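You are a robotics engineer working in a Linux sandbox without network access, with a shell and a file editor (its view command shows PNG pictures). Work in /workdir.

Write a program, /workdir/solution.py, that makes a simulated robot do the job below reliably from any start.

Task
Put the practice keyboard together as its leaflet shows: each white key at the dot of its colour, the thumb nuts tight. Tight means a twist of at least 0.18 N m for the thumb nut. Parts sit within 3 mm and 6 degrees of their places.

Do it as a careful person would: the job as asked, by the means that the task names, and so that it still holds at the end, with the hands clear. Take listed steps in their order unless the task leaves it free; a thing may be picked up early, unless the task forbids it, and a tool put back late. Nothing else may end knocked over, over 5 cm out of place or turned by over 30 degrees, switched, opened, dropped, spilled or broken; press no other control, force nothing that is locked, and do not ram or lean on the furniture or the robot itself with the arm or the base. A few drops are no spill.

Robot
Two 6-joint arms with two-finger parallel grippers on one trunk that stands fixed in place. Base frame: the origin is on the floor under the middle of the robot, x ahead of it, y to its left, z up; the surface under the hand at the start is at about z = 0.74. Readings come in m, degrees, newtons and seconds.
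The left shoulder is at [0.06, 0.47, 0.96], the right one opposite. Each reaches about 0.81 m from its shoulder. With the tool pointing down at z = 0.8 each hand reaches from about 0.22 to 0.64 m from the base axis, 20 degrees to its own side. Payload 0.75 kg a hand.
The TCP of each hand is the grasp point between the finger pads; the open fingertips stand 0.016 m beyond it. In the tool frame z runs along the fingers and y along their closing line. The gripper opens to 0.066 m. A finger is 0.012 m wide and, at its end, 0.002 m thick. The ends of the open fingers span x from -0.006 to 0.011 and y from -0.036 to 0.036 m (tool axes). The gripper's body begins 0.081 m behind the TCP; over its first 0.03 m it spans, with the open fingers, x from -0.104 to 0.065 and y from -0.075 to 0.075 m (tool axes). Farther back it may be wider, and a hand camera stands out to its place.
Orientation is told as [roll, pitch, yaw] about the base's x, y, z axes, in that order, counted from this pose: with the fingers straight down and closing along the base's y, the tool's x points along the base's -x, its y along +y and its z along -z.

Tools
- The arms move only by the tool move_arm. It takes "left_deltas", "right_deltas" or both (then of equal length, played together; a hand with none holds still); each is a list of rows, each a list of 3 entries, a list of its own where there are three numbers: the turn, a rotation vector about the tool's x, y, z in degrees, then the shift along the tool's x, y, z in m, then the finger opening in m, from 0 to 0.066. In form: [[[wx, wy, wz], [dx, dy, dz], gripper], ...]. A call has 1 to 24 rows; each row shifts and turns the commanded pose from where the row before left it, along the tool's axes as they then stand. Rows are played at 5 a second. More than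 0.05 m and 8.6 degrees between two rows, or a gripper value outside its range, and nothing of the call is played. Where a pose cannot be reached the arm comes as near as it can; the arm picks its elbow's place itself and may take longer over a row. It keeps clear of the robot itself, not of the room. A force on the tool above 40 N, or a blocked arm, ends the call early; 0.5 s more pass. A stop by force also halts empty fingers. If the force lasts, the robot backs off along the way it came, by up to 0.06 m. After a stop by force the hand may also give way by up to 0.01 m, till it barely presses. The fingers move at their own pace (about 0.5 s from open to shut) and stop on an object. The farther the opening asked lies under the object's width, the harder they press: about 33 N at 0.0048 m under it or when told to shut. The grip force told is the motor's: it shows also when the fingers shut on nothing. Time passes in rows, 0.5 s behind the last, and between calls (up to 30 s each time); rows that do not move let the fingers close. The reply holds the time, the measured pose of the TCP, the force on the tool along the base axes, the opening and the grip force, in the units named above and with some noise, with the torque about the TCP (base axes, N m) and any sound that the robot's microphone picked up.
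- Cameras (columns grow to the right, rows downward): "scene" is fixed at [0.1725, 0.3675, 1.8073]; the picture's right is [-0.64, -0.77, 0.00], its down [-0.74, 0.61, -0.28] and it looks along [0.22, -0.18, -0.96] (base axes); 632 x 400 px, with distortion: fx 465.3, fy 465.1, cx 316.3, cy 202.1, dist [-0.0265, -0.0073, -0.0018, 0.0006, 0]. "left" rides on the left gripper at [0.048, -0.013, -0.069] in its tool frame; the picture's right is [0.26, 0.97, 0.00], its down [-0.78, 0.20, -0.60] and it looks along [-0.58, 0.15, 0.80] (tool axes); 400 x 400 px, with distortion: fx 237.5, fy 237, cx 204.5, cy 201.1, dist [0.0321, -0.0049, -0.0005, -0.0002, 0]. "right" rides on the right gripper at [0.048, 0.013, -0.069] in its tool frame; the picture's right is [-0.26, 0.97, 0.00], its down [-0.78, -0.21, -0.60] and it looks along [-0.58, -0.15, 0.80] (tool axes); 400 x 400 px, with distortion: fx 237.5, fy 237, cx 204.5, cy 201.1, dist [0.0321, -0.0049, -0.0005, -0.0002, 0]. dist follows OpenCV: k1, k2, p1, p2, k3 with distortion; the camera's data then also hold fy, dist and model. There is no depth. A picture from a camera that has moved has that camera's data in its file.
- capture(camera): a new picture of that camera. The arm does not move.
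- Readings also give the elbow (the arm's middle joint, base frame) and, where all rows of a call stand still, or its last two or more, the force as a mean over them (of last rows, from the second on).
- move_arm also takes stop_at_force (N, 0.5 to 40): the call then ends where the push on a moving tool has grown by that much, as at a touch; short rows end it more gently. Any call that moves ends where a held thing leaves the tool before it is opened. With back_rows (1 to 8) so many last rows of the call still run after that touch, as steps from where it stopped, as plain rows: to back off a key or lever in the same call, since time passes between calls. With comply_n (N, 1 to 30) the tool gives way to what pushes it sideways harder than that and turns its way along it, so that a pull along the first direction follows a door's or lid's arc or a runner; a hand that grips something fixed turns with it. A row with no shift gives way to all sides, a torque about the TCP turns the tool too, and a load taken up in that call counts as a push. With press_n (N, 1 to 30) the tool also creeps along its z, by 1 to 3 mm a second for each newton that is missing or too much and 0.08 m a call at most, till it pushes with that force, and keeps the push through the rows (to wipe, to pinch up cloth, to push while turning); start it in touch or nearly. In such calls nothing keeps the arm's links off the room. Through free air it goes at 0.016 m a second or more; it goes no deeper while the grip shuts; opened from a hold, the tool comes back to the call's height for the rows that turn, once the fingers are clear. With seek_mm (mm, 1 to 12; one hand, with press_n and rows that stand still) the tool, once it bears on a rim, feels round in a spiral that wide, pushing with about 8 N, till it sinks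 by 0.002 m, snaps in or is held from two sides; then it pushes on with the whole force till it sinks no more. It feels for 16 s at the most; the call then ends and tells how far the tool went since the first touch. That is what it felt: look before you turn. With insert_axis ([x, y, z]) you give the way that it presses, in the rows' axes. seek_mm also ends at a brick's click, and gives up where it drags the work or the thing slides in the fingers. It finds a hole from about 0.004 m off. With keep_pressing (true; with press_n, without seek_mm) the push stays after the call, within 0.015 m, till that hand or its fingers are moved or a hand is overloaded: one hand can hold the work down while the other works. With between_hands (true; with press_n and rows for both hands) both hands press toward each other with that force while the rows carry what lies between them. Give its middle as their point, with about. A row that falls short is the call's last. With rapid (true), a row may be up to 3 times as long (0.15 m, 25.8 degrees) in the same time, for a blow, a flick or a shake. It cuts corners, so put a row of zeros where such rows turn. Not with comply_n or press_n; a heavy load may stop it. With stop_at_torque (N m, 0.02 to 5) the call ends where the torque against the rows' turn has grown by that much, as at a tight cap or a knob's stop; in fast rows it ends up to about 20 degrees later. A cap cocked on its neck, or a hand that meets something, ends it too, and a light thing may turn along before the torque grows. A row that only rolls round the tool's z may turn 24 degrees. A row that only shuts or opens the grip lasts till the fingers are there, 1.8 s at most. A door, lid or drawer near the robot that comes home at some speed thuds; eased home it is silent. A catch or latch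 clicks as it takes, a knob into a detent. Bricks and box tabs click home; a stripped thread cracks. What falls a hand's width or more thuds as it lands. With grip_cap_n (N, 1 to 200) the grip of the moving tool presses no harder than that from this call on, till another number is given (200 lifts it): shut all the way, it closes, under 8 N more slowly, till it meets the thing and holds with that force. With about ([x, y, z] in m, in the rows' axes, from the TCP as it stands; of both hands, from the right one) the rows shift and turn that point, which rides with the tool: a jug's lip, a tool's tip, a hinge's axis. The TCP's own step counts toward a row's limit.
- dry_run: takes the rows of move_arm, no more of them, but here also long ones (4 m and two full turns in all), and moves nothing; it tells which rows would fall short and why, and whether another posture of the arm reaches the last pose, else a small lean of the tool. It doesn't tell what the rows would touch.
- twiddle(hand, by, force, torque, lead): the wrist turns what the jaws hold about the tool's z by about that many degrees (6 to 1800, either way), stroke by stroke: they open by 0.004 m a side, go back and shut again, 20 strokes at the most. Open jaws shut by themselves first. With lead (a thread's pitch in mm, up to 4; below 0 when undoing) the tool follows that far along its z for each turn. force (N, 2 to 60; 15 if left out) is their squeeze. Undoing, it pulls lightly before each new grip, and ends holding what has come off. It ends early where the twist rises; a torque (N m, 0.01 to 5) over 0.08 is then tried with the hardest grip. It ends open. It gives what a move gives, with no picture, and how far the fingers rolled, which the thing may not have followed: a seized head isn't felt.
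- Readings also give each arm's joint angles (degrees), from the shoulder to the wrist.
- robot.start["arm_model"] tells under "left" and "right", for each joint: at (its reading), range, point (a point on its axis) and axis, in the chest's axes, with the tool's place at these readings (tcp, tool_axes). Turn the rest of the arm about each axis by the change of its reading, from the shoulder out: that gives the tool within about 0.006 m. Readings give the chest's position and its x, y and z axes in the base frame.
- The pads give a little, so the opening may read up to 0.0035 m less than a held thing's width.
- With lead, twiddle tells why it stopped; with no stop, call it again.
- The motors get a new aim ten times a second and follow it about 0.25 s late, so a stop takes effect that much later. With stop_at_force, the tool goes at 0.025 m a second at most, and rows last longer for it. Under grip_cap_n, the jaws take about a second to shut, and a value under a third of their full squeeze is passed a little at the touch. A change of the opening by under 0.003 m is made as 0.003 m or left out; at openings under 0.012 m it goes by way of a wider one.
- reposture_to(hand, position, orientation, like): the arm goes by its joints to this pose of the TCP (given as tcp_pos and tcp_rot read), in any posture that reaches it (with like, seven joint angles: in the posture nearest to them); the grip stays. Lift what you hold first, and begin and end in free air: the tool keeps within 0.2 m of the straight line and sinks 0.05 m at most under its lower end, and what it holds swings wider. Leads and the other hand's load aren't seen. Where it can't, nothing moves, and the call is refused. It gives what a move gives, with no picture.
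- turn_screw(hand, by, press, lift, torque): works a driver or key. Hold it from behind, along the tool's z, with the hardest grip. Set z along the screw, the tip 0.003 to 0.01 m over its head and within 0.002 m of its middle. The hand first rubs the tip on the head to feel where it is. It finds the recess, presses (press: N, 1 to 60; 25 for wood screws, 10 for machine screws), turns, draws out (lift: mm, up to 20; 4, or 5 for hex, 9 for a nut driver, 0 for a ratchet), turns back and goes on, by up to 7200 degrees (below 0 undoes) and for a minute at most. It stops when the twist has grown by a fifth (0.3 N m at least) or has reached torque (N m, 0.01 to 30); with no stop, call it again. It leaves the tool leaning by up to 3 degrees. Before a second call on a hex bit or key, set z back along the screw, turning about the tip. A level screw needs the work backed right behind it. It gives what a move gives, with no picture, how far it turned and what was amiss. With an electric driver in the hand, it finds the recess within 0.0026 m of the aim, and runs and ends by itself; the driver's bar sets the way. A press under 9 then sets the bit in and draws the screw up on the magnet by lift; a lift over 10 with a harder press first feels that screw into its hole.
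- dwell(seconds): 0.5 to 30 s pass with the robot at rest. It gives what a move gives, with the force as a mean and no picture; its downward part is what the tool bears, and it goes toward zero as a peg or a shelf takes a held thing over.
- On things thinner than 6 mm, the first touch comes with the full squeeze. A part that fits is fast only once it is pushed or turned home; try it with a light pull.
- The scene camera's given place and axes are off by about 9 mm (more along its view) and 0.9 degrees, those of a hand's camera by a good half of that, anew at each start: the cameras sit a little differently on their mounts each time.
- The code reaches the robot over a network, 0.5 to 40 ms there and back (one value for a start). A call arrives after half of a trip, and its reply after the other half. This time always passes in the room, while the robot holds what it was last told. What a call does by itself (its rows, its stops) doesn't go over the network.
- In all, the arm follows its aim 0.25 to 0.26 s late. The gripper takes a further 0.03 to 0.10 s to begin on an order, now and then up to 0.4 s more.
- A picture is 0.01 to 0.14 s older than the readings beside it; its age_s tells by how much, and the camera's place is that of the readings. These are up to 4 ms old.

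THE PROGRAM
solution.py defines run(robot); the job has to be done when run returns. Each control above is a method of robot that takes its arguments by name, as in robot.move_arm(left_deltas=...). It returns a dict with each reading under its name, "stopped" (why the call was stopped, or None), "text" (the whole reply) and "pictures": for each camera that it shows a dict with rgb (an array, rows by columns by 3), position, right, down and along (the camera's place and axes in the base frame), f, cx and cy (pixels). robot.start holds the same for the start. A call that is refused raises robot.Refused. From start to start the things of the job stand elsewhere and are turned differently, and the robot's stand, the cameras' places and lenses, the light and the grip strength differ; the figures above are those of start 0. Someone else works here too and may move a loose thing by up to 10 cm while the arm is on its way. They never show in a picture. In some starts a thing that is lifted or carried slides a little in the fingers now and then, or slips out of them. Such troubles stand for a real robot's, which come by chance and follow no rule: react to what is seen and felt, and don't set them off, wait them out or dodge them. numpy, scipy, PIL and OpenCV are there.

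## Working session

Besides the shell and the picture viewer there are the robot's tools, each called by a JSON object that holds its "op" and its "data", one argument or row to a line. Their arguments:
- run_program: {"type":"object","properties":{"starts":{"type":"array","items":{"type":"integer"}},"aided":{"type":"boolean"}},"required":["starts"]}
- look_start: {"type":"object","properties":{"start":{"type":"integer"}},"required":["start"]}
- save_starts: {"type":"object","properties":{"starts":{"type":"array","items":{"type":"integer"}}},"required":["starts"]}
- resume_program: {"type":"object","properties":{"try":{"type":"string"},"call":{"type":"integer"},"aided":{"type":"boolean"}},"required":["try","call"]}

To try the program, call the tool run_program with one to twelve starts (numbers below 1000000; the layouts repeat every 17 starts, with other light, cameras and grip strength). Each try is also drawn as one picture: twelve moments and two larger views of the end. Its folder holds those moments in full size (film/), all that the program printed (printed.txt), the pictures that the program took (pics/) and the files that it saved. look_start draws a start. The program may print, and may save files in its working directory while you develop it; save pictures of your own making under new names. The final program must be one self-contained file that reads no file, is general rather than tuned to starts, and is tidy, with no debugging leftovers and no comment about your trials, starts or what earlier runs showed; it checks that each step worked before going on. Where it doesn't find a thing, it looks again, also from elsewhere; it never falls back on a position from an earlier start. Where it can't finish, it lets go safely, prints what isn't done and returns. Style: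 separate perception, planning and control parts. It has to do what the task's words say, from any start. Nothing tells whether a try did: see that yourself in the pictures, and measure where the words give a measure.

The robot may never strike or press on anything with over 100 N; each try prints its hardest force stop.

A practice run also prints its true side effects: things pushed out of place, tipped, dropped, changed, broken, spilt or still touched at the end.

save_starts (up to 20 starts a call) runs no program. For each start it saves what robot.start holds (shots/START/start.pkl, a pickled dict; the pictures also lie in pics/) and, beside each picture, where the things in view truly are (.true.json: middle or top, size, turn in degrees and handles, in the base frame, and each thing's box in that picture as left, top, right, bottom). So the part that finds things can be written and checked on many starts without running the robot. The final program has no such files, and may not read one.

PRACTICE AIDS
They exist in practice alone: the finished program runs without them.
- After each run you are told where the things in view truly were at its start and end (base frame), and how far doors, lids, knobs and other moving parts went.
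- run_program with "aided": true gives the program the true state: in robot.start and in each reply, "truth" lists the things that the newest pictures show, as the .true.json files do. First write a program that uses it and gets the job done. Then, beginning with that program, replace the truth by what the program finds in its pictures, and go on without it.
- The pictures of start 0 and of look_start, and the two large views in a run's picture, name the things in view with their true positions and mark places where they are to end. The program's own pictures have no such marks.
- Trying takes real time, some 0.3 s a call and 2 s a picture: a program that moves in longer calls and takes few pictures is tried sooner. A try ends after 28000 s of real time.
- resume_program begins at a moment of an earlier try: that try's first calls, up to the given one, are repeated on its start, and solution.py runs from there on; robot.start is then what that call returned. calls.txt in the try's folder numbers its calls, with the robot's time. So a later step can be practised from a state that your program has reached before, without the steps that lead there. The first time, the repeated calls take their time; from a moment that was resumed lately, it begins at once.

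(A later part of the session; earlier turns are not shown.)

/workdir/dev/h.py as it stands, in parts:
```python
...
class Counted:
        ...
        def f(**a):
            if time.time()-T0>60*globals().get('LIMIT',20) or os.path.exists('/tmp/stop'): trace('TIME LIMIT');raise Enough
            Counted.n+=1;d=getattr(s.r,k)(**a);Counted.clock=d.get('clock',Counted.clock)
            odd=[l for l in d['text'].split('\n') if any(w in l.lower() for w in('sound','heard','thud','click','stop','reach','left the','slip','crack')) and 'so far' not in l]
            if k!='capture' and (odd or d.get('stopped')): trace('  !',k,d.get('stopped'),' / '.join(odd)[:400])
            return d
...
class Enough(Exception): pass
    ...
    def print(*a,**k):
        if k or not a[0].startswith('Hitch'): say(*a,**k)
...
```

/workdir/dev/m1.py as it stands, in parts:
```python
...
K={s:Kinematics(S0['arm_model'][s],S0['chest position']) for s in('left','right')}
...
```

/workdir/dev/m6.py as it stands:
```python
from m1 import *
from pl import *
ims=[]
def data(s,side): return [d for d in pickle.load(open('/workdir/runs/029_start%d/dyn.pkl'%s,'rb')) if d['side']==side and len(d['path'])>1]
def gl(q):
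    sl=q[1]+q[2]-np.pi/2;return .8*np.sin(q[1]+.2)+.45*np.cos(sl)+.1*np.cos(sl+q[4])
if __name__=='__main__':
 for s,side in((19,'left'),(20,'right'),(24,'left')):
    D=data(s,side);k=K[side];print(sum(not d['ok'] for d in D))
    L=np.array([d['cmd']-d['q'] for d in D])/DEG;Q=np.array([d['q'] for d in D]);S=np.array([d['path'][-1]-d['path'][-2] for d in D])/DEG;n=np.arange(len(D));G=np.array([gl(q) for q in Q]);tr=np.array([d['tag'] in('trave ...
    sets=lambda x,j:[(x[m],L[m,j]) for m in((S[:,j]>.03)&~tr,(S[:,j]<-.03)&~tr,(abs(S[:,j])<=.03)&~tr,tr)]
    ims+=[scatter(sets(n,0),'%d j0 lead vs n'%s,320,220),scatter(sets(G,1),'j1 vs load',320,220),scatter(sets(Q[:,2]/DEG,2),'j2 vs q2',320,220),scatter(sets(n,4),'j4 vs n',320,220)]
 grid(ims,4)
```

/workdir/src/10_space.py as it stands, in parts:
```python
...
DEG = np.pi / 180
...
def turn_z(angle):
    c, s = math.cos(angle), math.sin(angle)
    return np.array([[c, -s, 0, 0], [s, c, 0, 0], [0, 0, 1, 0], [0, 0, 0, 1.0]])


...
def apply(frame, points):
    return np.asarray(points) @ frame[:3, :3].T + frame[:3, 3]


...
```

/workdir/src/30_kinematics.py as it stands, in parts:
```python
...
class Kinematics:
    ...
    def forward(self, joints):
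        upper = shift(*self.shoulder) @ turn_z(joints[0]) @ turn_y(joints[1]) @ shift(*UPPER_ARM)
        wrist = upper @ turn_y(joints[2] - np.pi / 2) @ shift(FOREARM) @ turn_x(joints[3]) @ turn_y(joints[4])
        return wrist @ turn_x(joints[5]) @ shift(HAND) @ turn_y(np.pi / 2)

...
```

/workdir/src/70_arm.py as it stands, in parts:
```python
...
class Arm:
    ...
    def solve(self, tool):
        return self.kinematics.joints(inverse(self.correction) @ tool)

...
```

View /workdir/pics/a.png

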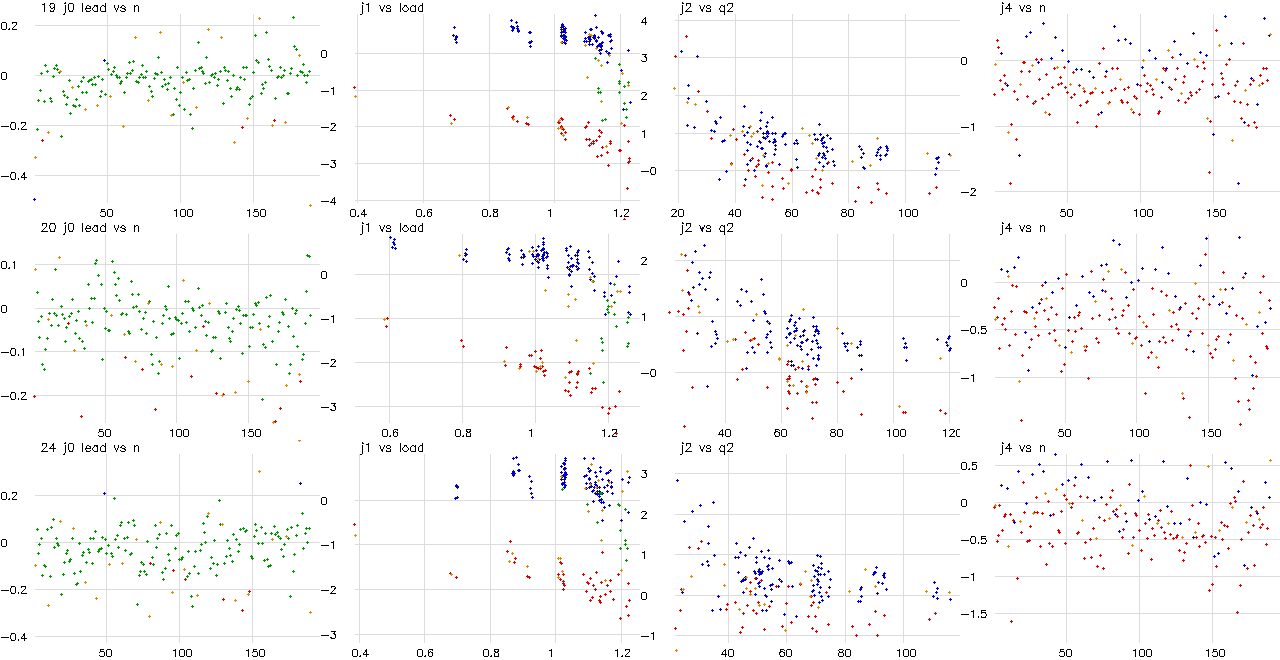

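```bash
cd /workdir/dev && cat > m7.py <<'E'
from m6 import *
def feats(q,s):
    g=gl(q)-1;a=1/np.sin((q[2]-11.2*DEG)/2)-2
    return np.array([1,g,a,s,s*g,s*a])
def direction(d):
    # state of a play operator run along the path
    s=np.zeros(6)
    for a,b in zip([d['q0'],*d['path']],d['path']): s=np.clip(s+(b-a)/(SC*DEG),-1,1)
    return s
for SC in(0.03,.1,.3):
  ALL=[];R=[]
  for s in(19,20,24):
    for side in('left','right'):
        D=[d for d in data(s,side) if d['tag'] not in('travel','park') and d['q'][2]>36*DEG];k=K[side]
        L=np.array([d['cmd']-d['q'] for d in D])/DEG;S=np.array([direction(d) for d in D]);res=np.zeros_like(L);th=[]
        for j in range(6):
            X=np.array([feats(d['path'][-1],x) for d,x in zip(D,S[:,j])]);t=np.linalg.solve(X.T@X+.3*np.eye(6),X.T@L[:,j]);res[:,j]=L[:,j]-X@t;th.append(t)
        ALL.append(th)
        for d,r in zip(D,res):
            q=d['q'];R.append(np.r_[q[2]/DEG,('glide','ramp','ramp2','up').index(d['tag']),r,turn_z(-q[0])[:3,:3]@((k.forward(q+r*DEG)-k.forward(q))@(0,0,16,1))[:3],turn_z(-q[0])[:3,:3]@((k.forward(d['path'][-1])-k.forward(q))@(0,0,16,1))[:3]])
  R=np.array(R);print('SC',SC,'joint res',R[:,2:8].std(0))
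  if SC==.1:
    print(np.mean(ALL,0));print(np.std(ALL,0))
    for lo,hi in((36,50),(50,65),(65,85),(85,140)):
        for t in range(4):
            m=(R[:,0]>lo)&(R[:,0]<=hi)&(R[:,1]==t);print(lo,t,m.sum(),'model rtz',R[m,8:11].mean(0).round(1),R[m,8:11].std(0).round(1),'as run',R[m,11:].mean(0).round(1),R[m,11:].std(0).round(1))
E
python3 m7.py
```

```text
Traceback (most recent call last):
  File "/workdir/dev/m7.py", line 20, in <module>
    q=d['q'];R.append(np.r_[q[2]/DEG,('glide','ramp','ramp2','up').index(d['tag']),r,turn_z(-q[0])[:3,:3]@((k.forward(q+r*DEG)-k.forward(q))@(0,0,16,1))[:3],turn_z(-q[0])[:3,:3]@((k.forward(d['path'][-1])-k.forward(q))@(0,0,16,1))[:3]])
                                     ~~~~~~~~~~~~~~~~~~~~~~~~~~~~~~~~~~~^^^^^^^^^^
ValueError: tuple.index(x): x not in tuple
```

```bash
cd /workdir/dev && sed -i "s/not in('travel','park')/not in('travel','park','')/" m7.py && python3 m7.py
```

```text
SC 0.03 joint res [0.06 0.27 0.33 0.27 0.27 0.22]
SC 0.1 joint res [0.06 0.34 0.33 0.26 0.27 0.22]
[[-0.01  0.1  -0.01  0.09 -0.05 -0.  ]
 [-0.67 -1.02  0.19  1.2   0.83 -0.16]
 [ 0.03  0.3   0.16  0.4   0.13 -0.13]
 [ 0.07 -1.11  0.13  0.12 -0.07  0.08]
 [-0.12 -0.24 -0.03  0.23  0.06 -0.08]
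 [-0.04  0.67 -0.05  0.12  0.03  0.06]]
[[0.02 0.13 0.01 0.02 0.09 0.01]
 [0.15 0.99 0.16 0.06 0.22 0.07]
 [0.12 0.25 0.11 0.04 0.2  0.07]
 [0.32 0.92 0.06 0.03 0.29 0.05]
 [0.08 0.33 0.04 0.02 0.14 0.05]
 [0.13 0.73 0.05 0.05 0.42 0.05]]
36 0 28 model rtz [-0.7  0.3 -2.2] [1.1 0.9 5.4] as run [-0.4  0.8  0.8] [0.8 1.1 2.7]
36 1 38 model rtz [0.4 0.  1.9] [0.7 0.8 3.1] as run [0.3 0.4 2.3] [0.8 1.2 2.1]
36 2 37 model rtz [-0.7  0.2 -4.4] [0.9 0.7 4. ] as run [0.1 0.5 1.6] [0.7 1.2 1.7]
36 3 50 model rtz [0.4 0.2 3.2] [0.8 0.8 4.8] as run [-0.5  0.6 -1. ] [0.7 1.  2.2]
50 0 55 model rtz [-0.1 -0.1 -0.3] [0.8 0.9 2.9] as run [ 0.3 -0.   2.1] [0.8 1.1 1.8]
50 1 73 model rtz [ 0.3 -0.   1.1] [0.8 0.7 1.5] as run [0.6 0.  3.3] [1.  1.1 1.9]
50 2 74 model rtz [-0.2  0.  -1.6] [1.1 0.7 3.4] as run [0.6 0.  3.2] [0.9 1.  1.7]
50 3 59 model rtz [0.4 0.1 2.5] [0.7 0.6 1.4] as run [ 0.1 -0.1 -0.1] [0.7 1.  1.6]
65 0 65 model rtz [-0.2 -0.2 -0.1] [0.7 0.9 1.3] as run [ 0.2 -0.2  1.7] [0.8 1.3 1.5]
65 1 79 model rtz [-0.1 -0.2  0.1] [0.6 0.7 0.9] as run [ 0.4 -0.3  2.1] [0.7 1.1 1.2]
65 2 80 model rtz [ 0.  -0.3 -0.1] [0.9 0.7 1.4] as run [ 0.6 -0.4  2.4] [0.9 1.1 1.5]
65 3 78 model rtz [ 0.  -0.3  0. ] [0.7 0.8 1.1] as run [ 0.5 -0.2  0.2] [0.7 1.4 1.5]
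85 0 33 model rtz [-0.5  0.2 -1.1] [0.8 0.8 1.4] as run [0.1 0.7 0.1] [0.9 1.3 1.3]
85 1 41 model rtz [-0.1  0.4 -0.4] [1.  0.9 1.7] as run [0.5 0.9 0.8] [1.1 1.3 1.6]
85 2 42 model rtz [-0.1  0.4 -0.2] [1. 1. 2.] as run [0.5 0.9 1. ] [1.  1.4 1.8]
85 3 35 model rtz [-0.5  0.  -2. ] [0.9 0.6 1.3] as run [1.  0.6 0.6] [0.8 1.2 1.4]
SC 0.3 joint res [0.05 0.63 0.33 0.25 0.27 0.22]
```

```bash
cd /workdir/dev && cat > m7.py <<'E'
from m6 import *
def levers(k,q):
    h=lambda q:apply(k.forward(q),(0,0,-100))[2]
    return np.array([h(q)-h(q+d) for d in 1e-3*np.eye(6)])/(1,.5,.3,.1,.1,1)-(0,1,1,0,0,0)
def feats(k,q,s):
    g=levers(k,q);a=1/np.sin((q[2]-11.2*DEG)/2)-2;one=np.ones(6)
    return np.c_[one,g,a*one,s,s*g,s*a]
def direction(d): return np.clip((d['path'][-1]-d['path'][-2])/(.05*DEG),-1,1)
ALL=[];R=[];XS=[]
for s in(19,20,24):
    for side in('left','right'):
        D=[d for d in data(s,side) if d['tag'] not in('travel','park','') and d['q'][2]>34*DEG];k=K[side]
        XS.append((D,k,np.array([feats(k,d['path'][-1],direction(d)) for d in D]),np.array([d['cmd']-d['q'] for d in D])/DEG))
X=np.concatenate([x[2] for x in XS]);L=np.concatenate([x[3] for x in XS])
T0=np.array([np.linalg.solve(X[:,j].T@X[:,j]+.3*np.eye(6),X[:,j].T@L[:,j]) for j in range(6)]);print(T0);print('pooled res',(L-(X*T0).sum(2)).std(0))
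for D,k,X,L in XS:
    L=L-(X*T0).sum(2);T=np.array([np.linalg.solve(X[:,j].T@X[:,j]+1*np.eye(6),X[:,j].T@L[:,j]) for j in range(6)]);ALL.append(T)
    for d,r,r0 in zip(D,L-(X*T).sum(2),L):
        q=d['q'];f=lambda r:turn_z(-q[0])[:3,:3]@((k.forward(q+r*DEG)-k.forward(q))@(0,0,16,1))[:3]
        R.append(np.r_[q[2]/DEG,('glide','ramp','ramp2','up').index(d['tag']),r,f(r),f(r0)])
R=np.array(R);print('own res',R[:,2:8].std(0));print(np.std(ALL,0))
for lo,hi in((34,45),(45,55),(55,70),(70,90),(90,140)):
    for t in((0,),(1,2),(3,)):
        m=(R[:,0]>lo)&(R[:,0]<=hi)&np.isin(R[:,1],t);print(lo,t[0],m.sum(),'own rtz',R[m,8:11].mean(0).round(1),R[m,8:11].std(0).round(1),'pooled',R[m,11:].std(0).round(1))
E
python3 m7.py
```

```text
[[-0.02  0.   -0.    0.24  0.   -0.  ]
 [-0.68 -1.06 -0.02  1.18  0.65  0.06]
 [ 0.03  0.16  0.18  0.41  0.12 -0.08]
 [ 0.09  0.39  0.01  0.25  0.16  0.11]
 [-0.11 -0.16 -0.06  0.23  0.05 -0.04]
 [-0.04  0.    0.04  0.15  0.    0.06]]
pooled res [0.08 0.28 0.39 0.44 0.3  0.29]
own res [0.07 0.22 0.35 0.27 0.28 0.24]
[[0.04 0.   0.01 0.03 0.   0.02]
 [0.12 0.45 0.05 0.06 0.15 0.07]
 [0.12 0.14 0.1  0.04 0.17 0.06]
 [0.38 0.21 0.07 0.02 0.07 0.02]
 [0.08 0.13 0.07 0.02 0.11 0.05]
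 [0.16 0.   0.1  0.08 0.   0.04]]
34 0 21 own rtz [-0.1 -0.  -0.6] [0.8 1.3 2.1] pooled [0.8 1.2 1.9]
34 1 44 own rtz [ 0.  -0.3 -0. ] [0.6 0.7 2.5] pooled [0.7 1.  2.7]
34 3 21 own rtz [ 0.   0.8 -0. ] [0.5 0.7 2.3] pooled [0.6 1.  2.6]
45 0 44 own rtz [-0.2 -0.  -0.1] [0.8 0.8 1.8] pooled [0.9 0.8 1.6]
45 1 114 own rtz [0.  0.2 0.3] [0.7 1.1 1.7] pooled [0.8 1.1 1.7]
45 3 50 own rtz [ 0.1 -0.1  0.6] [0.7 0.7 1.2] pooled [0.7 1.  1.8]
55 0 49 own rtz [-0.2  0.  -0.3] [0.7 0.9 1.3] pooled [0.7 1.  1.7]
55 1 129 own rtz [ 0.2 -0.1  0.5] [0.8 0.7 1.3] pooled [0.9 1.1 1.7]
55 3 76 own rtz [-0. -0.  0.] [0.6 0.7 1. ] pooled [0.6 1.1 1.6]
70 0 49 own rtz [-0.3  0.  -0.6] [0.9 0.8 1.6] pooled [0.9 1.1 1.6]
70 1 132 own rtz [ 0.1 -0.1  0. ] [0.9 0.7 1.5] pooled [0.9 1.3 1.6]
70 3 48 own rtz [ 0.1 -0.2  0.1] [0.9 0.7 1.5] pooled [0.8 1.3 1.5]
90 0 24 own rtz [-0.3  0.2 -0.8] [1.2 0.7 1.6] pooled [1.1 1.3 1.6]
90 1 60 own rtz [-0.3  0.1 -0.8] [1.  0.7 1.5] pooled [1.  1.3 1.4]
90 3 27 own rtz [-0.4  0.3 -0.8] [1.  0.6 1.6] pooled [0.8 1.3 1.6]
```

```bash
cd /workdir && wc -l src/*.py && cat src/70_arm.py
```

```text
    12 src/00_head.py
    79 src/10_space.py
    33 src/15_looks.py
    91 src/20_shapes.py
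   104 src/22_kit.py
    74 src/30_kinematics.py
    30 src/32_hand.py
   326 src/40_fit.py
   305 src/45_find.py
    62 src/48_bench.py
   110 src/50_plan.py
   237 src/55_grasp.py
   161 src/70_arm.py
   263 src/75_look.py
   240 src/80_skills.py
    67 src/85_screw.py
   117 src/90_run.py
  2311 total
# ======================================================================
# Control: moving a soft, sticky arm precisely
# ======================================================================

def lead(joints, step):
    """How far ahead of the joints their command has to be, against weight and friction, for them to make a step."""
    load = max(math.sin(joints[1]), 0.0)
    play = np.array([0.1, 0.85 + 0.9 * load, 0.3, 0.1, 0.15, 0.15])
    return (play * np.clip(step / (0.05 * DEG), -1, 1) - (0, 0.2 + 0.6 * load, 0, 0, 0, 0)) * DEG


class Arm:
    """Moves one arm by its joints, leading each by as much as its friction holds it back."""

    def __init__(self, robot, side):
        self.robot, self.side = robot, side
        self.kinematics = Kinematics(robot.start["arm_model"][side], robot.start["chest position"])
        self.correction = np.eye(4)
        self.opening = self.last_opening = WIDE_OPEN
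        self._read(robot.start)
        self.command = self.joints.copy()
        camera = View.told_pose(robot.start["pictures"][side])
        self.kinematics.told_mount = inverse(self.kinematics.forward(self.joints)) @ camera
        cast = View(robot.start["pictures"][side], self.kinematics, self.joints, None).finger_colour()
        self.gain = np.float32((1, 1, 0.96) / cast)
        self.held, self.hold, self.errand = None, None, None
        self.mishaps = collections.Counter()

    def _read(self, reply):
        self.reply = reply
        rotation = Rotation.from_euler("xyz", reply[self.side + "_tcp_rot"], degrees=True).as_matrix()
        told = pose(rotation, 1000 * np.array(reply[self.side + "_tcp_pos"])) @ FINGERS_DOWN
        coarse = np.delete(reply[self.side + "_joint angles"], 2) * self.kinematics.signs * DEG
        fine = self.kinematics.backward(told)
        self.joints = fine if fine is not None and np.abs(fine - coarse).max() < DEG else coarse
        self.width = 1000 * reply[self.side + "_grip_width"]

    @property
    def tool(self):
        return self.correction @ self.kinematics.tool(self.joints)

    @property
    def holding(self):
        return self.held is not None and self.width > 6

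    @property
    def twist(self):
        """The torque in N m against a clockwise roll of the hand, with the wrist's own friction."""
        return -np.dot(self.reply[self.side + "_wrist_torque"], self.kinematics.forward(self.joints)[:3, 2])

    def solve(self, tool):
        return self.kinematics.joints(inverse(self.correction) @ tool)

    def _rows(self, start, end):
        twist = to_twist(inverse(self.kinematics.forward(start)) @ self.kinematics.forward(end))
        if np.linalg.norm(twist[:3]) > 49 or np.linalg.norm(twist[3:]) > 8.5 * DEG:
            return self._rows(start, (start + end) / 2) + self._rows((start + end) / 2, end)
        return [[(twist[3:] / DEG).tolist(), (twist[:3] / 1000).tolist(), self.opening / 1000]]

    def _send(self, commands, **options):
        commands = [self.command] * (self.opening != self.last_opening) + commands
        rows = [row for pair in zip([self.command, *commands], commands) for row in self._rows(*pair)]
        self.command, self.last_opening = commands[-1].copy(), self.opening
        for first in range(0, len(rows), 24):
            self._read(self.robot.move_arm(**{self.side + "_deltas": rows[first:first + 24]}, **options))
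            if self.reply["stopped"] or "out of reach" in self.reply["text"]:
                self.command = self.joints.copy()
                return False
        return True

    def follow(self, path, touching=False, **options):
        """Goes through joint readings, one a row. Returns whether nothing stopped it.

        Unless the hand is touching something, its miss tells how far the robot's command has drifted.
        """
        leads = np.array([lead(after, after - before) for before, after in zip([self.joints, *path], path)])
        if not self._send([self.joints + leads[0]] + list(path + leads), **options):
            return False
        if not touching:
            self.command -= 0.5 * np.clip(wrap(path[-1] - self.joints), -DEG, DEG)
        return True

    def steer(self, tools, touching=False, **options):
        """Goes through tool poses, one a row."""
        path = [self.solve(tool) for tool in tools]
        if any(joints is None for joints in path) or np.abs(np.diff([self.joints, *path], axis=0)).max() > 40 * DEG:
            return False
        return self.follow(path, touching, **options)

    def sweep(self, *stations):
        """Goes smoothly through stations in joint space."""
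        path = np.concatenate([np.linspace(a, b, 12) for a, b in zip([self.joints, *stations], stations)])
        tools = [self.kinematics.forward(joints) for joints in path]
        twists = np.array([to_twist(inverse(a) @ b) for a, b in zip(tools, tools[1:])])
        rows = np.maximum(np.linalg.norm(twists[:, :3], axis=1) / 36, np.linalg.norm(twists[:, 3:], axis=1) / (7.5 * DEG))
        progress = np.r_[0, np.cumsum(rows + 1e-9)]
        pace = np.cumsum(np.r_[0.4, np.ones(int(progress[-1])), 0.5, 0.15])
        marks = pace / pace[-1] * progress[-1]
        return self.follow(list(np.column_stack([np.interp(marks, progress, column) for column in path.T])))

    def glide(self, tool, step=12.0, touching=False):
        """Goes straight to a tool pose, in rows of about `step` mm that get shorter toward the end."""
        start = self.tool
        twist = to_twist(inverse(start) @ tool)
        count = int(max(np.linalg.norm(twist[:3]) / step, np.linalg.norm(twist[3:]) / (4 * DEG)) * 1.4) + 1
        return self.steer([blend(start, tool, 1 - (1 - k / count) ** 1.6) for k in range(1, count + 1)], touching)

    def miss(self, tool):
        """The way from the fingertips to where they would be at this tool pose."""
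        return apply(tool, (0, 0, FINGER_TIP)) - apply(self.tool, (0, 0, FINGER_TIP))

    def settle(self, tool, sideways, upright, tries=4):
        """Goes to a tool pose in free air, again and again till it is there within these tolerances."""
        for _ in range(tries):
            if not self.glide(tool):
                return False
            miss = np.linalg.norm(self.miss(tool) / (sideways, sideways, upright))
            if miss < 1:
                break
        return miss < 2.5

    def sink(self, tool):
        """Goes slowly down to a tool pose where it may touch something, and makes up for a little of its lag."""
        arrived = self.glide(tool, 3, touching=True)
        lag = min(-self.miss(tool)[2], 2.5)
        return arrived and (lag < 1 or self.steer([shift(z=-lag) @ tool], touching=True))

    def lift(self, height, step=12.0):
        """Goes straight up, and in toward the shoulder where the reach ends."""
        start = self.tool
        straight = next((up for up in np.arange(height, 0, -5) if self.solve(shift(z=up) @ start) is not None), 0)
        if straight > 0:
            self.glide(shift(z=straight) @ start, step)
        if straight < height:
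            self.sweep(raised(self.kinematics, self.joints, height - straight))

    def grip(self, opening):
        self.opening = float(np.clip(opening, 0, WIDE_OPEN))
        self._send([self.command])

    def travel(self, joints, ceiling):
        """Goes to a far posture, over everything that is lower than the ceiling."""
        load = apply(self.hold, self.held.shape.corners) if self.held else np.zeros((0, 3))
        self.correction = np.eye(4)
        return self.sweep(*way_over(self.kinematics, self.joints, joints, load, ceiling))

    def picture(self):
        """A new view of this hand's camera."""
        view = View(self.robot.capture(camera=self.side)["pictures"][self.side], self.kinematics, self.joints, self.gain)
        view.pose = self.correction @ view.pose
        view.hide_fingers(self.width)
        return view

    def trust(self, view):
        """Takes the hand to be where the fit of its newest view says."""
        self.correction = view.pose @ inverse(self.kinematics.camera(view.joints))

    @property
    def parked(self):
        return self.kinematics.backward(shift(330, 0.9 * self.kinematics.shoulder[1], 1010) @ FINGERS_DOWN)
```

```bash
cd /workdir && cat src/00_head.py src/10_space.py src/30_kinematics.py && cat dev/x9.py && cat dev/m7.py
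```

```text
"""Puts the practice keyboard together: white keys, sharps, cheek blocks, key stop rail and thumb nuts."""

import collections
import functools
import itertools
import math

import cv2
import numpy as np
from scipy.spatial import KDTree
from scipy.spatial.transform import Rotation

# ======================================================================
# Rigid motions (4 x 4 matrices; millimetres and radians)
# ======================================================================

DEG = np.pi / 180
UP = np.array([0.0, 0.0, 1.0])


def pose(rotation=None, position=(0, 0, 0)):
    matrix = np.eye(4)
    if rotation is not None:
        matrix[:3, :3] = rotation
    matrix[:3, 3] = position
    return matrix


def shift(x=0.0, y=0.0, z=0.0):
    return pose(position=(x, y, z))


def turn_x(angle):
    c, s = math.cos(angle), math.sin(angle)
    return np.array([[1, 0, 0, 0], [0, c, -s, 0], [0, s, c, 0], [0, 0, 0, 1.0]])


def turn_y(angle):
    c, s = math.cos(angle), math.sin(angle)
    return np.array([[c, 0, s, 0], [0, 1, 0, 0], [-s, 0, c, 0], [0, 0, 0, 1.0]])


def turn_z(angle):
    c, s = math.cos(angle), math.sin(angle)
    return np.array([[c, -s, 0, 0], [s, c, 0, 0], [0, 0, 1, 0], [0, 0, 0, 1.0]])


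def inverse(frame):
    return pose(frame[:3, :3].T, -frame[:3, :3].T @ frame[:3, 3])


def rigid(frame):
    """The same frame with its rounding errors taken out."""
    rotation = frame[:3, :3]
    return pose(1.5 * rotation - 0.5 * rotation @ rotation.T @ rotation, frame[:3, 3])


def apply(frame, points):
    return np.asarray(points) @ frame[:3, :3].T + frame[:3, 3]


def from_twist(twist):
    """The motion given by three shifts and a rotation vector."""
    return pose(cv2.Rodrigues(np.asarray(twist[3:], float))[0], twist[:3])


def to_twist(frame):
    return np.r_[frame[:3, 3], Rotation.from_matrix(frame[:3, :3]).as_rotvec()]


def blend(start, end, share):
    return start @ from_twist(share * to_twist(inverse(start) @ end))


def heading(frame):
    return math.atan2(frame[1, 0], frame[0, 0])


def quarter_turns(frame):
    """How far a frame is rolled about its x axis, in quarter turns from -1 to 2."""
    return (round(math.atan2(frame[2, 1], frame[2, 2]) / (np.pi / 2)) + 1) % 4 - 1


def wrap(angle):
    return (angle + np.pi) % (2 * np.pi) - np.pi


def unit(vectors):
    return vectors / (np.linalg.norm(vectors, axis=-1, keepdims=True) + 1e-12)


# ======================================================================
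# The arms' geometry
# ======================================================================

UPPER_ARM, FOREARM, HAND = (59.55, 0.0, 300.0), 300.0, 199.7
FINGERS_DOWN = np.diag([-1.0, 1.0, -1.0, 1.0])
FINGER_TIP = 16.0
WIDE_OPEN = 66.0


class Kinematics:
    """One arm's geometry, with the errors of its joint readings and of its camera's mount."""

    # Spread of the joints' offsets (degrees), of their sag (degrees per metre of lever) and of the mount (mm, degrees).
    ERROR_SPREAD = np.array([2.0] * 6 + [0.5] * 3 + [4, 4, 9, 0.6, 0.6, 0.6])

    def __init__(self, model, chest):
        def real(name):
            return np.delete(np.array(model[name], float), 2, 0)

        self.shoulder = 1000 * (real("point")[1] + chest)
        self.signs = np.ones(6)
        self.signs[[0, 3, 5]] = np.sign(real("axis")[0, 2])
        self.limits = real("range") * DEG
        self.errors = np.zeros(len(self.ERROR_SPREAD))
        self.told_mount = np.eye(4)

    def forward(self, joints):
        upper = shift(*self.shoulder) @ turn_z(joints[0]) @ turn_y(joints[1]) @ shift(*UPPER_ARM)
        wrist = upper @ turn_y(joints[2] - np.pi / 2) @ shift(FOREARM) @ turn_x(joints[3]) @ turn_y(joints[4])
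        return wrist @ turn_x(joints[5]) @ shift(HAND) @ turn_y(np.pi / 2)

    def backward(self, tool):
        """The joint angles of a tool pose, elbow up; None beyond the stretched arm."""
        wrist = tool[:3, 3] - HAND * tool[:3, 2] - self.shoulder
        span, upper = math.hypot(*wrist), math.hypot(*UPPER_ARM)
        if not 50 < span < upper + FOREARM:
            return None
        waist, rise = math.atan2(wrist[1], wrist[0]), math.asin(wrist[2] / span)
        at_shoulder = math.acos((upper ** 2 + span ** 2 - FOREARM ** 2) / (2 * upper * span))
        slope = math.acos((FOREARM ** 2 + span ** 2 - upper ** 2) / (2 * FOREARM * span)) - rise
        shoulder = math.atan2(UPPER_ARM[2], UPPER_ARM[0]) - rise - at_shoulder
        rest = (turn_z(waist) @ turn_y(slope)).T @ tool @ turn_y(-np.pi / 2)
        return np.array([waist, shoulder, slope - shoulder + np.pi / 2, math.atan2(rest[1, 0], -rest[2, 0]),
                         math.acos(min(1.0, rest[0, 0])), math.atan2(rest[0, 1], rest[0, 2])])

    def _misreading(self, joints):
        slope = joints[1] + joints[2] - np.pi / 2
        hand = 0.1 * math.cos(slope + joints[4])
        forearm = 0.45 * math.cos(slope) + hand
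        sag = self.errors[6:9] * (0.8 * math.sin(joints[1] + 0.2) + forearm - 1, forearm - 0.3, hand)
        return (self.errors[:6] + (0, sag[0], sag[1], 0, sag[2], 0)) * DEG

    def tool(self, joints):
        """Where the tool truly is at these joint readings."""
        return self.forward(joints + self._misreading(joints))

    def joints(self, tool, margin=0.0):
        """The joint readings that truly give this tool pose, or None. The margin is in degrees."""
        joints = self.backward(tool)
        if joints is None:
            return None
        joints = joints - self._misreading(joints - self._misreading(joints))
        room = np.minimum(joints - self.limits[:, 0], self.limits[:, 1] - joints) / DEG
        return joints if (room > np.array([2, 1.2, 18, 2, 2, 1.5]) + margin * np.array([1, 1, 2, 1, 1, 1])).all() else None

    @property
    def mount(self):
        return self.told_mount @ from_twist(self.errors[9:] * (1, 1, 1, DEG, DEG, DEG))


    def camera(self, joints):
        return self.tool(joints) @ self.mount

def _send(self,commands,**options):
    if not hasattr(self,'aim'): self.aim=self.kinematics.forward(self.command)
    rows=[]
    def row(a,b):
        twist=to_twist(inverse(self.aim)@self.kinematics.forward(b))
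        if np.linalg.norm(twist[:3])>49 or np.linalg.norm(twist[3:])>8.4*DEG:
            row(a,(a+b)/2);row((a+b)/2,b);return
        way,turn=twist[:3].round(1),(twist[3:]/DEG).round(1)
        self.aim=rigid(self.aim@from_twist(np.r_[way,turn*DEG]));rows.append([turn.tolist(),(way/1000).tolist(),self.opening/1000])
    for a,b in zip([self.command,*commands],commands): row(a,b)
    self.command=commands[-1].copy()
    for first in range(0,len(rows),24):
        self._read(self.robot.move_arm(**{self.side+"_deltas":rows[first:first+24]},**options))
        if self.reply["stopped"] or "out of reach" in self.reply["text"]:
            self.command=self.joints.copy();del self.aim;return False
    return True
LOG=[]
def follow(self,path,touching=False,**o):
    q0=self.joints.copy()
    leads=np.array([lead(a,a-b) for b,a in zip([self.joints,*path],path)])
    ok=self._send([self.joints+leads[0]]+list(path+leads),**o)
    LOG.append(dict(tag=TAG[0],side=self.side,ok=ok,q0=q0,path=np.array(path),cmd=self.command.copy(),q=self.joints.copy(),w=np.r_[self.reply[self.side+'_ft_force'],self.reply[self.side+'_wrist_torque']]))
    return ok
Arm._send=_send;Arm.follow=follow;TAG=['']
def run(robot):
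    robot=Counted(robot);rng=np.random.default_rng(1);arms=[Arm(robot,s) for s in('left','right')]
    try:
        for a in arms: a.travel(a.parked,860)
        for a,sg in zip(arms,(1,-1)):
            n=0
            while n<22:
                tool=shift(rng.uniform(330,560),sg*rng.uniform(-120,450),885)@turn_z(rng.choice([0,np.pi/2,np.pi,-np.pi/2],p=[.6,.15,.1,.15]))@turn_y(-rng.choice([0,12,24,35])*DEG)@turn_z(np.pi)@FINGERS_DOWN
                q=a.kinematics.joints(tool,2.5)
                if q is None or a.kinematics.joints(shift(z=15)@tool,.5) is None or q[4]<22*DEG or (n%3 and q[2]>75*DEG): continue
                n+=1;TAG[0]='travel';a.travel(above(a.kinematics,tool,38),860)
                for rep in range(2):
                    t=shift(*rng.normal(size=2))@tool
                    TAG[0]='glide';a.glide(shift(z=9)@t)
                    t=shift(*rng.normal(size=2)*.5)@t
                    TAG[0]='ramp';a.steer([shift(z=z)@t for z in np.linspace(7,0,7)])
                    TAG[0]='ramp2';a.steer([shift(z=z)@t for z in np.linspace(-1,-4,4)])
                    TAG[0]='up';a.lift(rng.choice([10,25,40]))
                pickle.dump(LOG,open('dyn.pkl','wb'))
            TAG[0]='park';a.travel(a.parked,860)
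    except Enough: pass
from m6 import *
def levers(k,q):
    h=lambda q:apply(k.forward(q),(0,0,-100))[2]
    return np.array([h(q)-h(q+d) for d in 1e-3*np.eye(6)])/(1,.5,.3,.1,.1,1)-(0,1,1,0,0,0)
def feats(k,q,s):
    g=levers(k,q);a=1/np.sin((q[2]-11.2*DEG)/2)-2;one=np.ones(6)
    return np.c_[one,g,a*one,s,s*g,s*a]
def direction(d): return np.clip((d['path'][-1]-d['path'][-2])/(.05*DEG),-1,1)
ALL=[];R=[];XS=[]
for s in(19,20,24):
    for side in('left','right'):
        D=[d for d in data(s,side) if d['tag'] not in('travel','park','') and d['q'][2]>34*DEG];k=K[side]
        XS.append((D,k,np.array([feats(k,d['path'][-1],direction(d)) for d in D]),np.array([d['cmd']-d['q'] for d in D])/DEG))
X=np.concatenate([x[2] for x in XS]);L=np.concatenate([x[3] for x in XS])
T0=np.array([np.linalg.solve(X[:,j].T@X[:,j]+.3*np.eye(6),X[:,j].T@L[:,j]) for j in range(6)]);print(T0);print('pooled res',(L-(X*T0).sum(2)).std(0))
for D,k,X,L in XS:
    L=L-(X*T0).sum(2);T=np.array([np.linalg.solve(X[:,j].T@X[:,j]+1*np.eye(6),X[:,j].T@L[:,j]) for j in range(6)]);ALL.append(T)
    for d,r,r0 in zip(D,L-(X*T).sum(2),L):
        q=d['q'];f=lambda r:turn_z(-q[0])[:3,:3]@((k.forward(q+r*DEG)-k.forward(q))@(0,0,16,1))[:3]
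        R.append(np.r_[q[2]/DEG,('glide','ramp','ramp2','up').index(d['tag']),r,f(r),f(r0)])
R=np.array(R);print('own res',R[:,2:8].std(0));print(np.std(ALL,0))
for lo,hi in((34,45),(45,55),(55,70),(70,90),(90,140)):
    for t in((0,),(1,2),(3,)):
        m=(R[:,0]>lo)&(R[:,0]<=hi)&np.isin(R[:,1],t);print(lo,t[0],m.sum(),'own rtz',R[m,8:11].mean(0).round(1),R[m,8:11].std(0).round(1),'pooled',R[m,11:].std(0).round(1))
```

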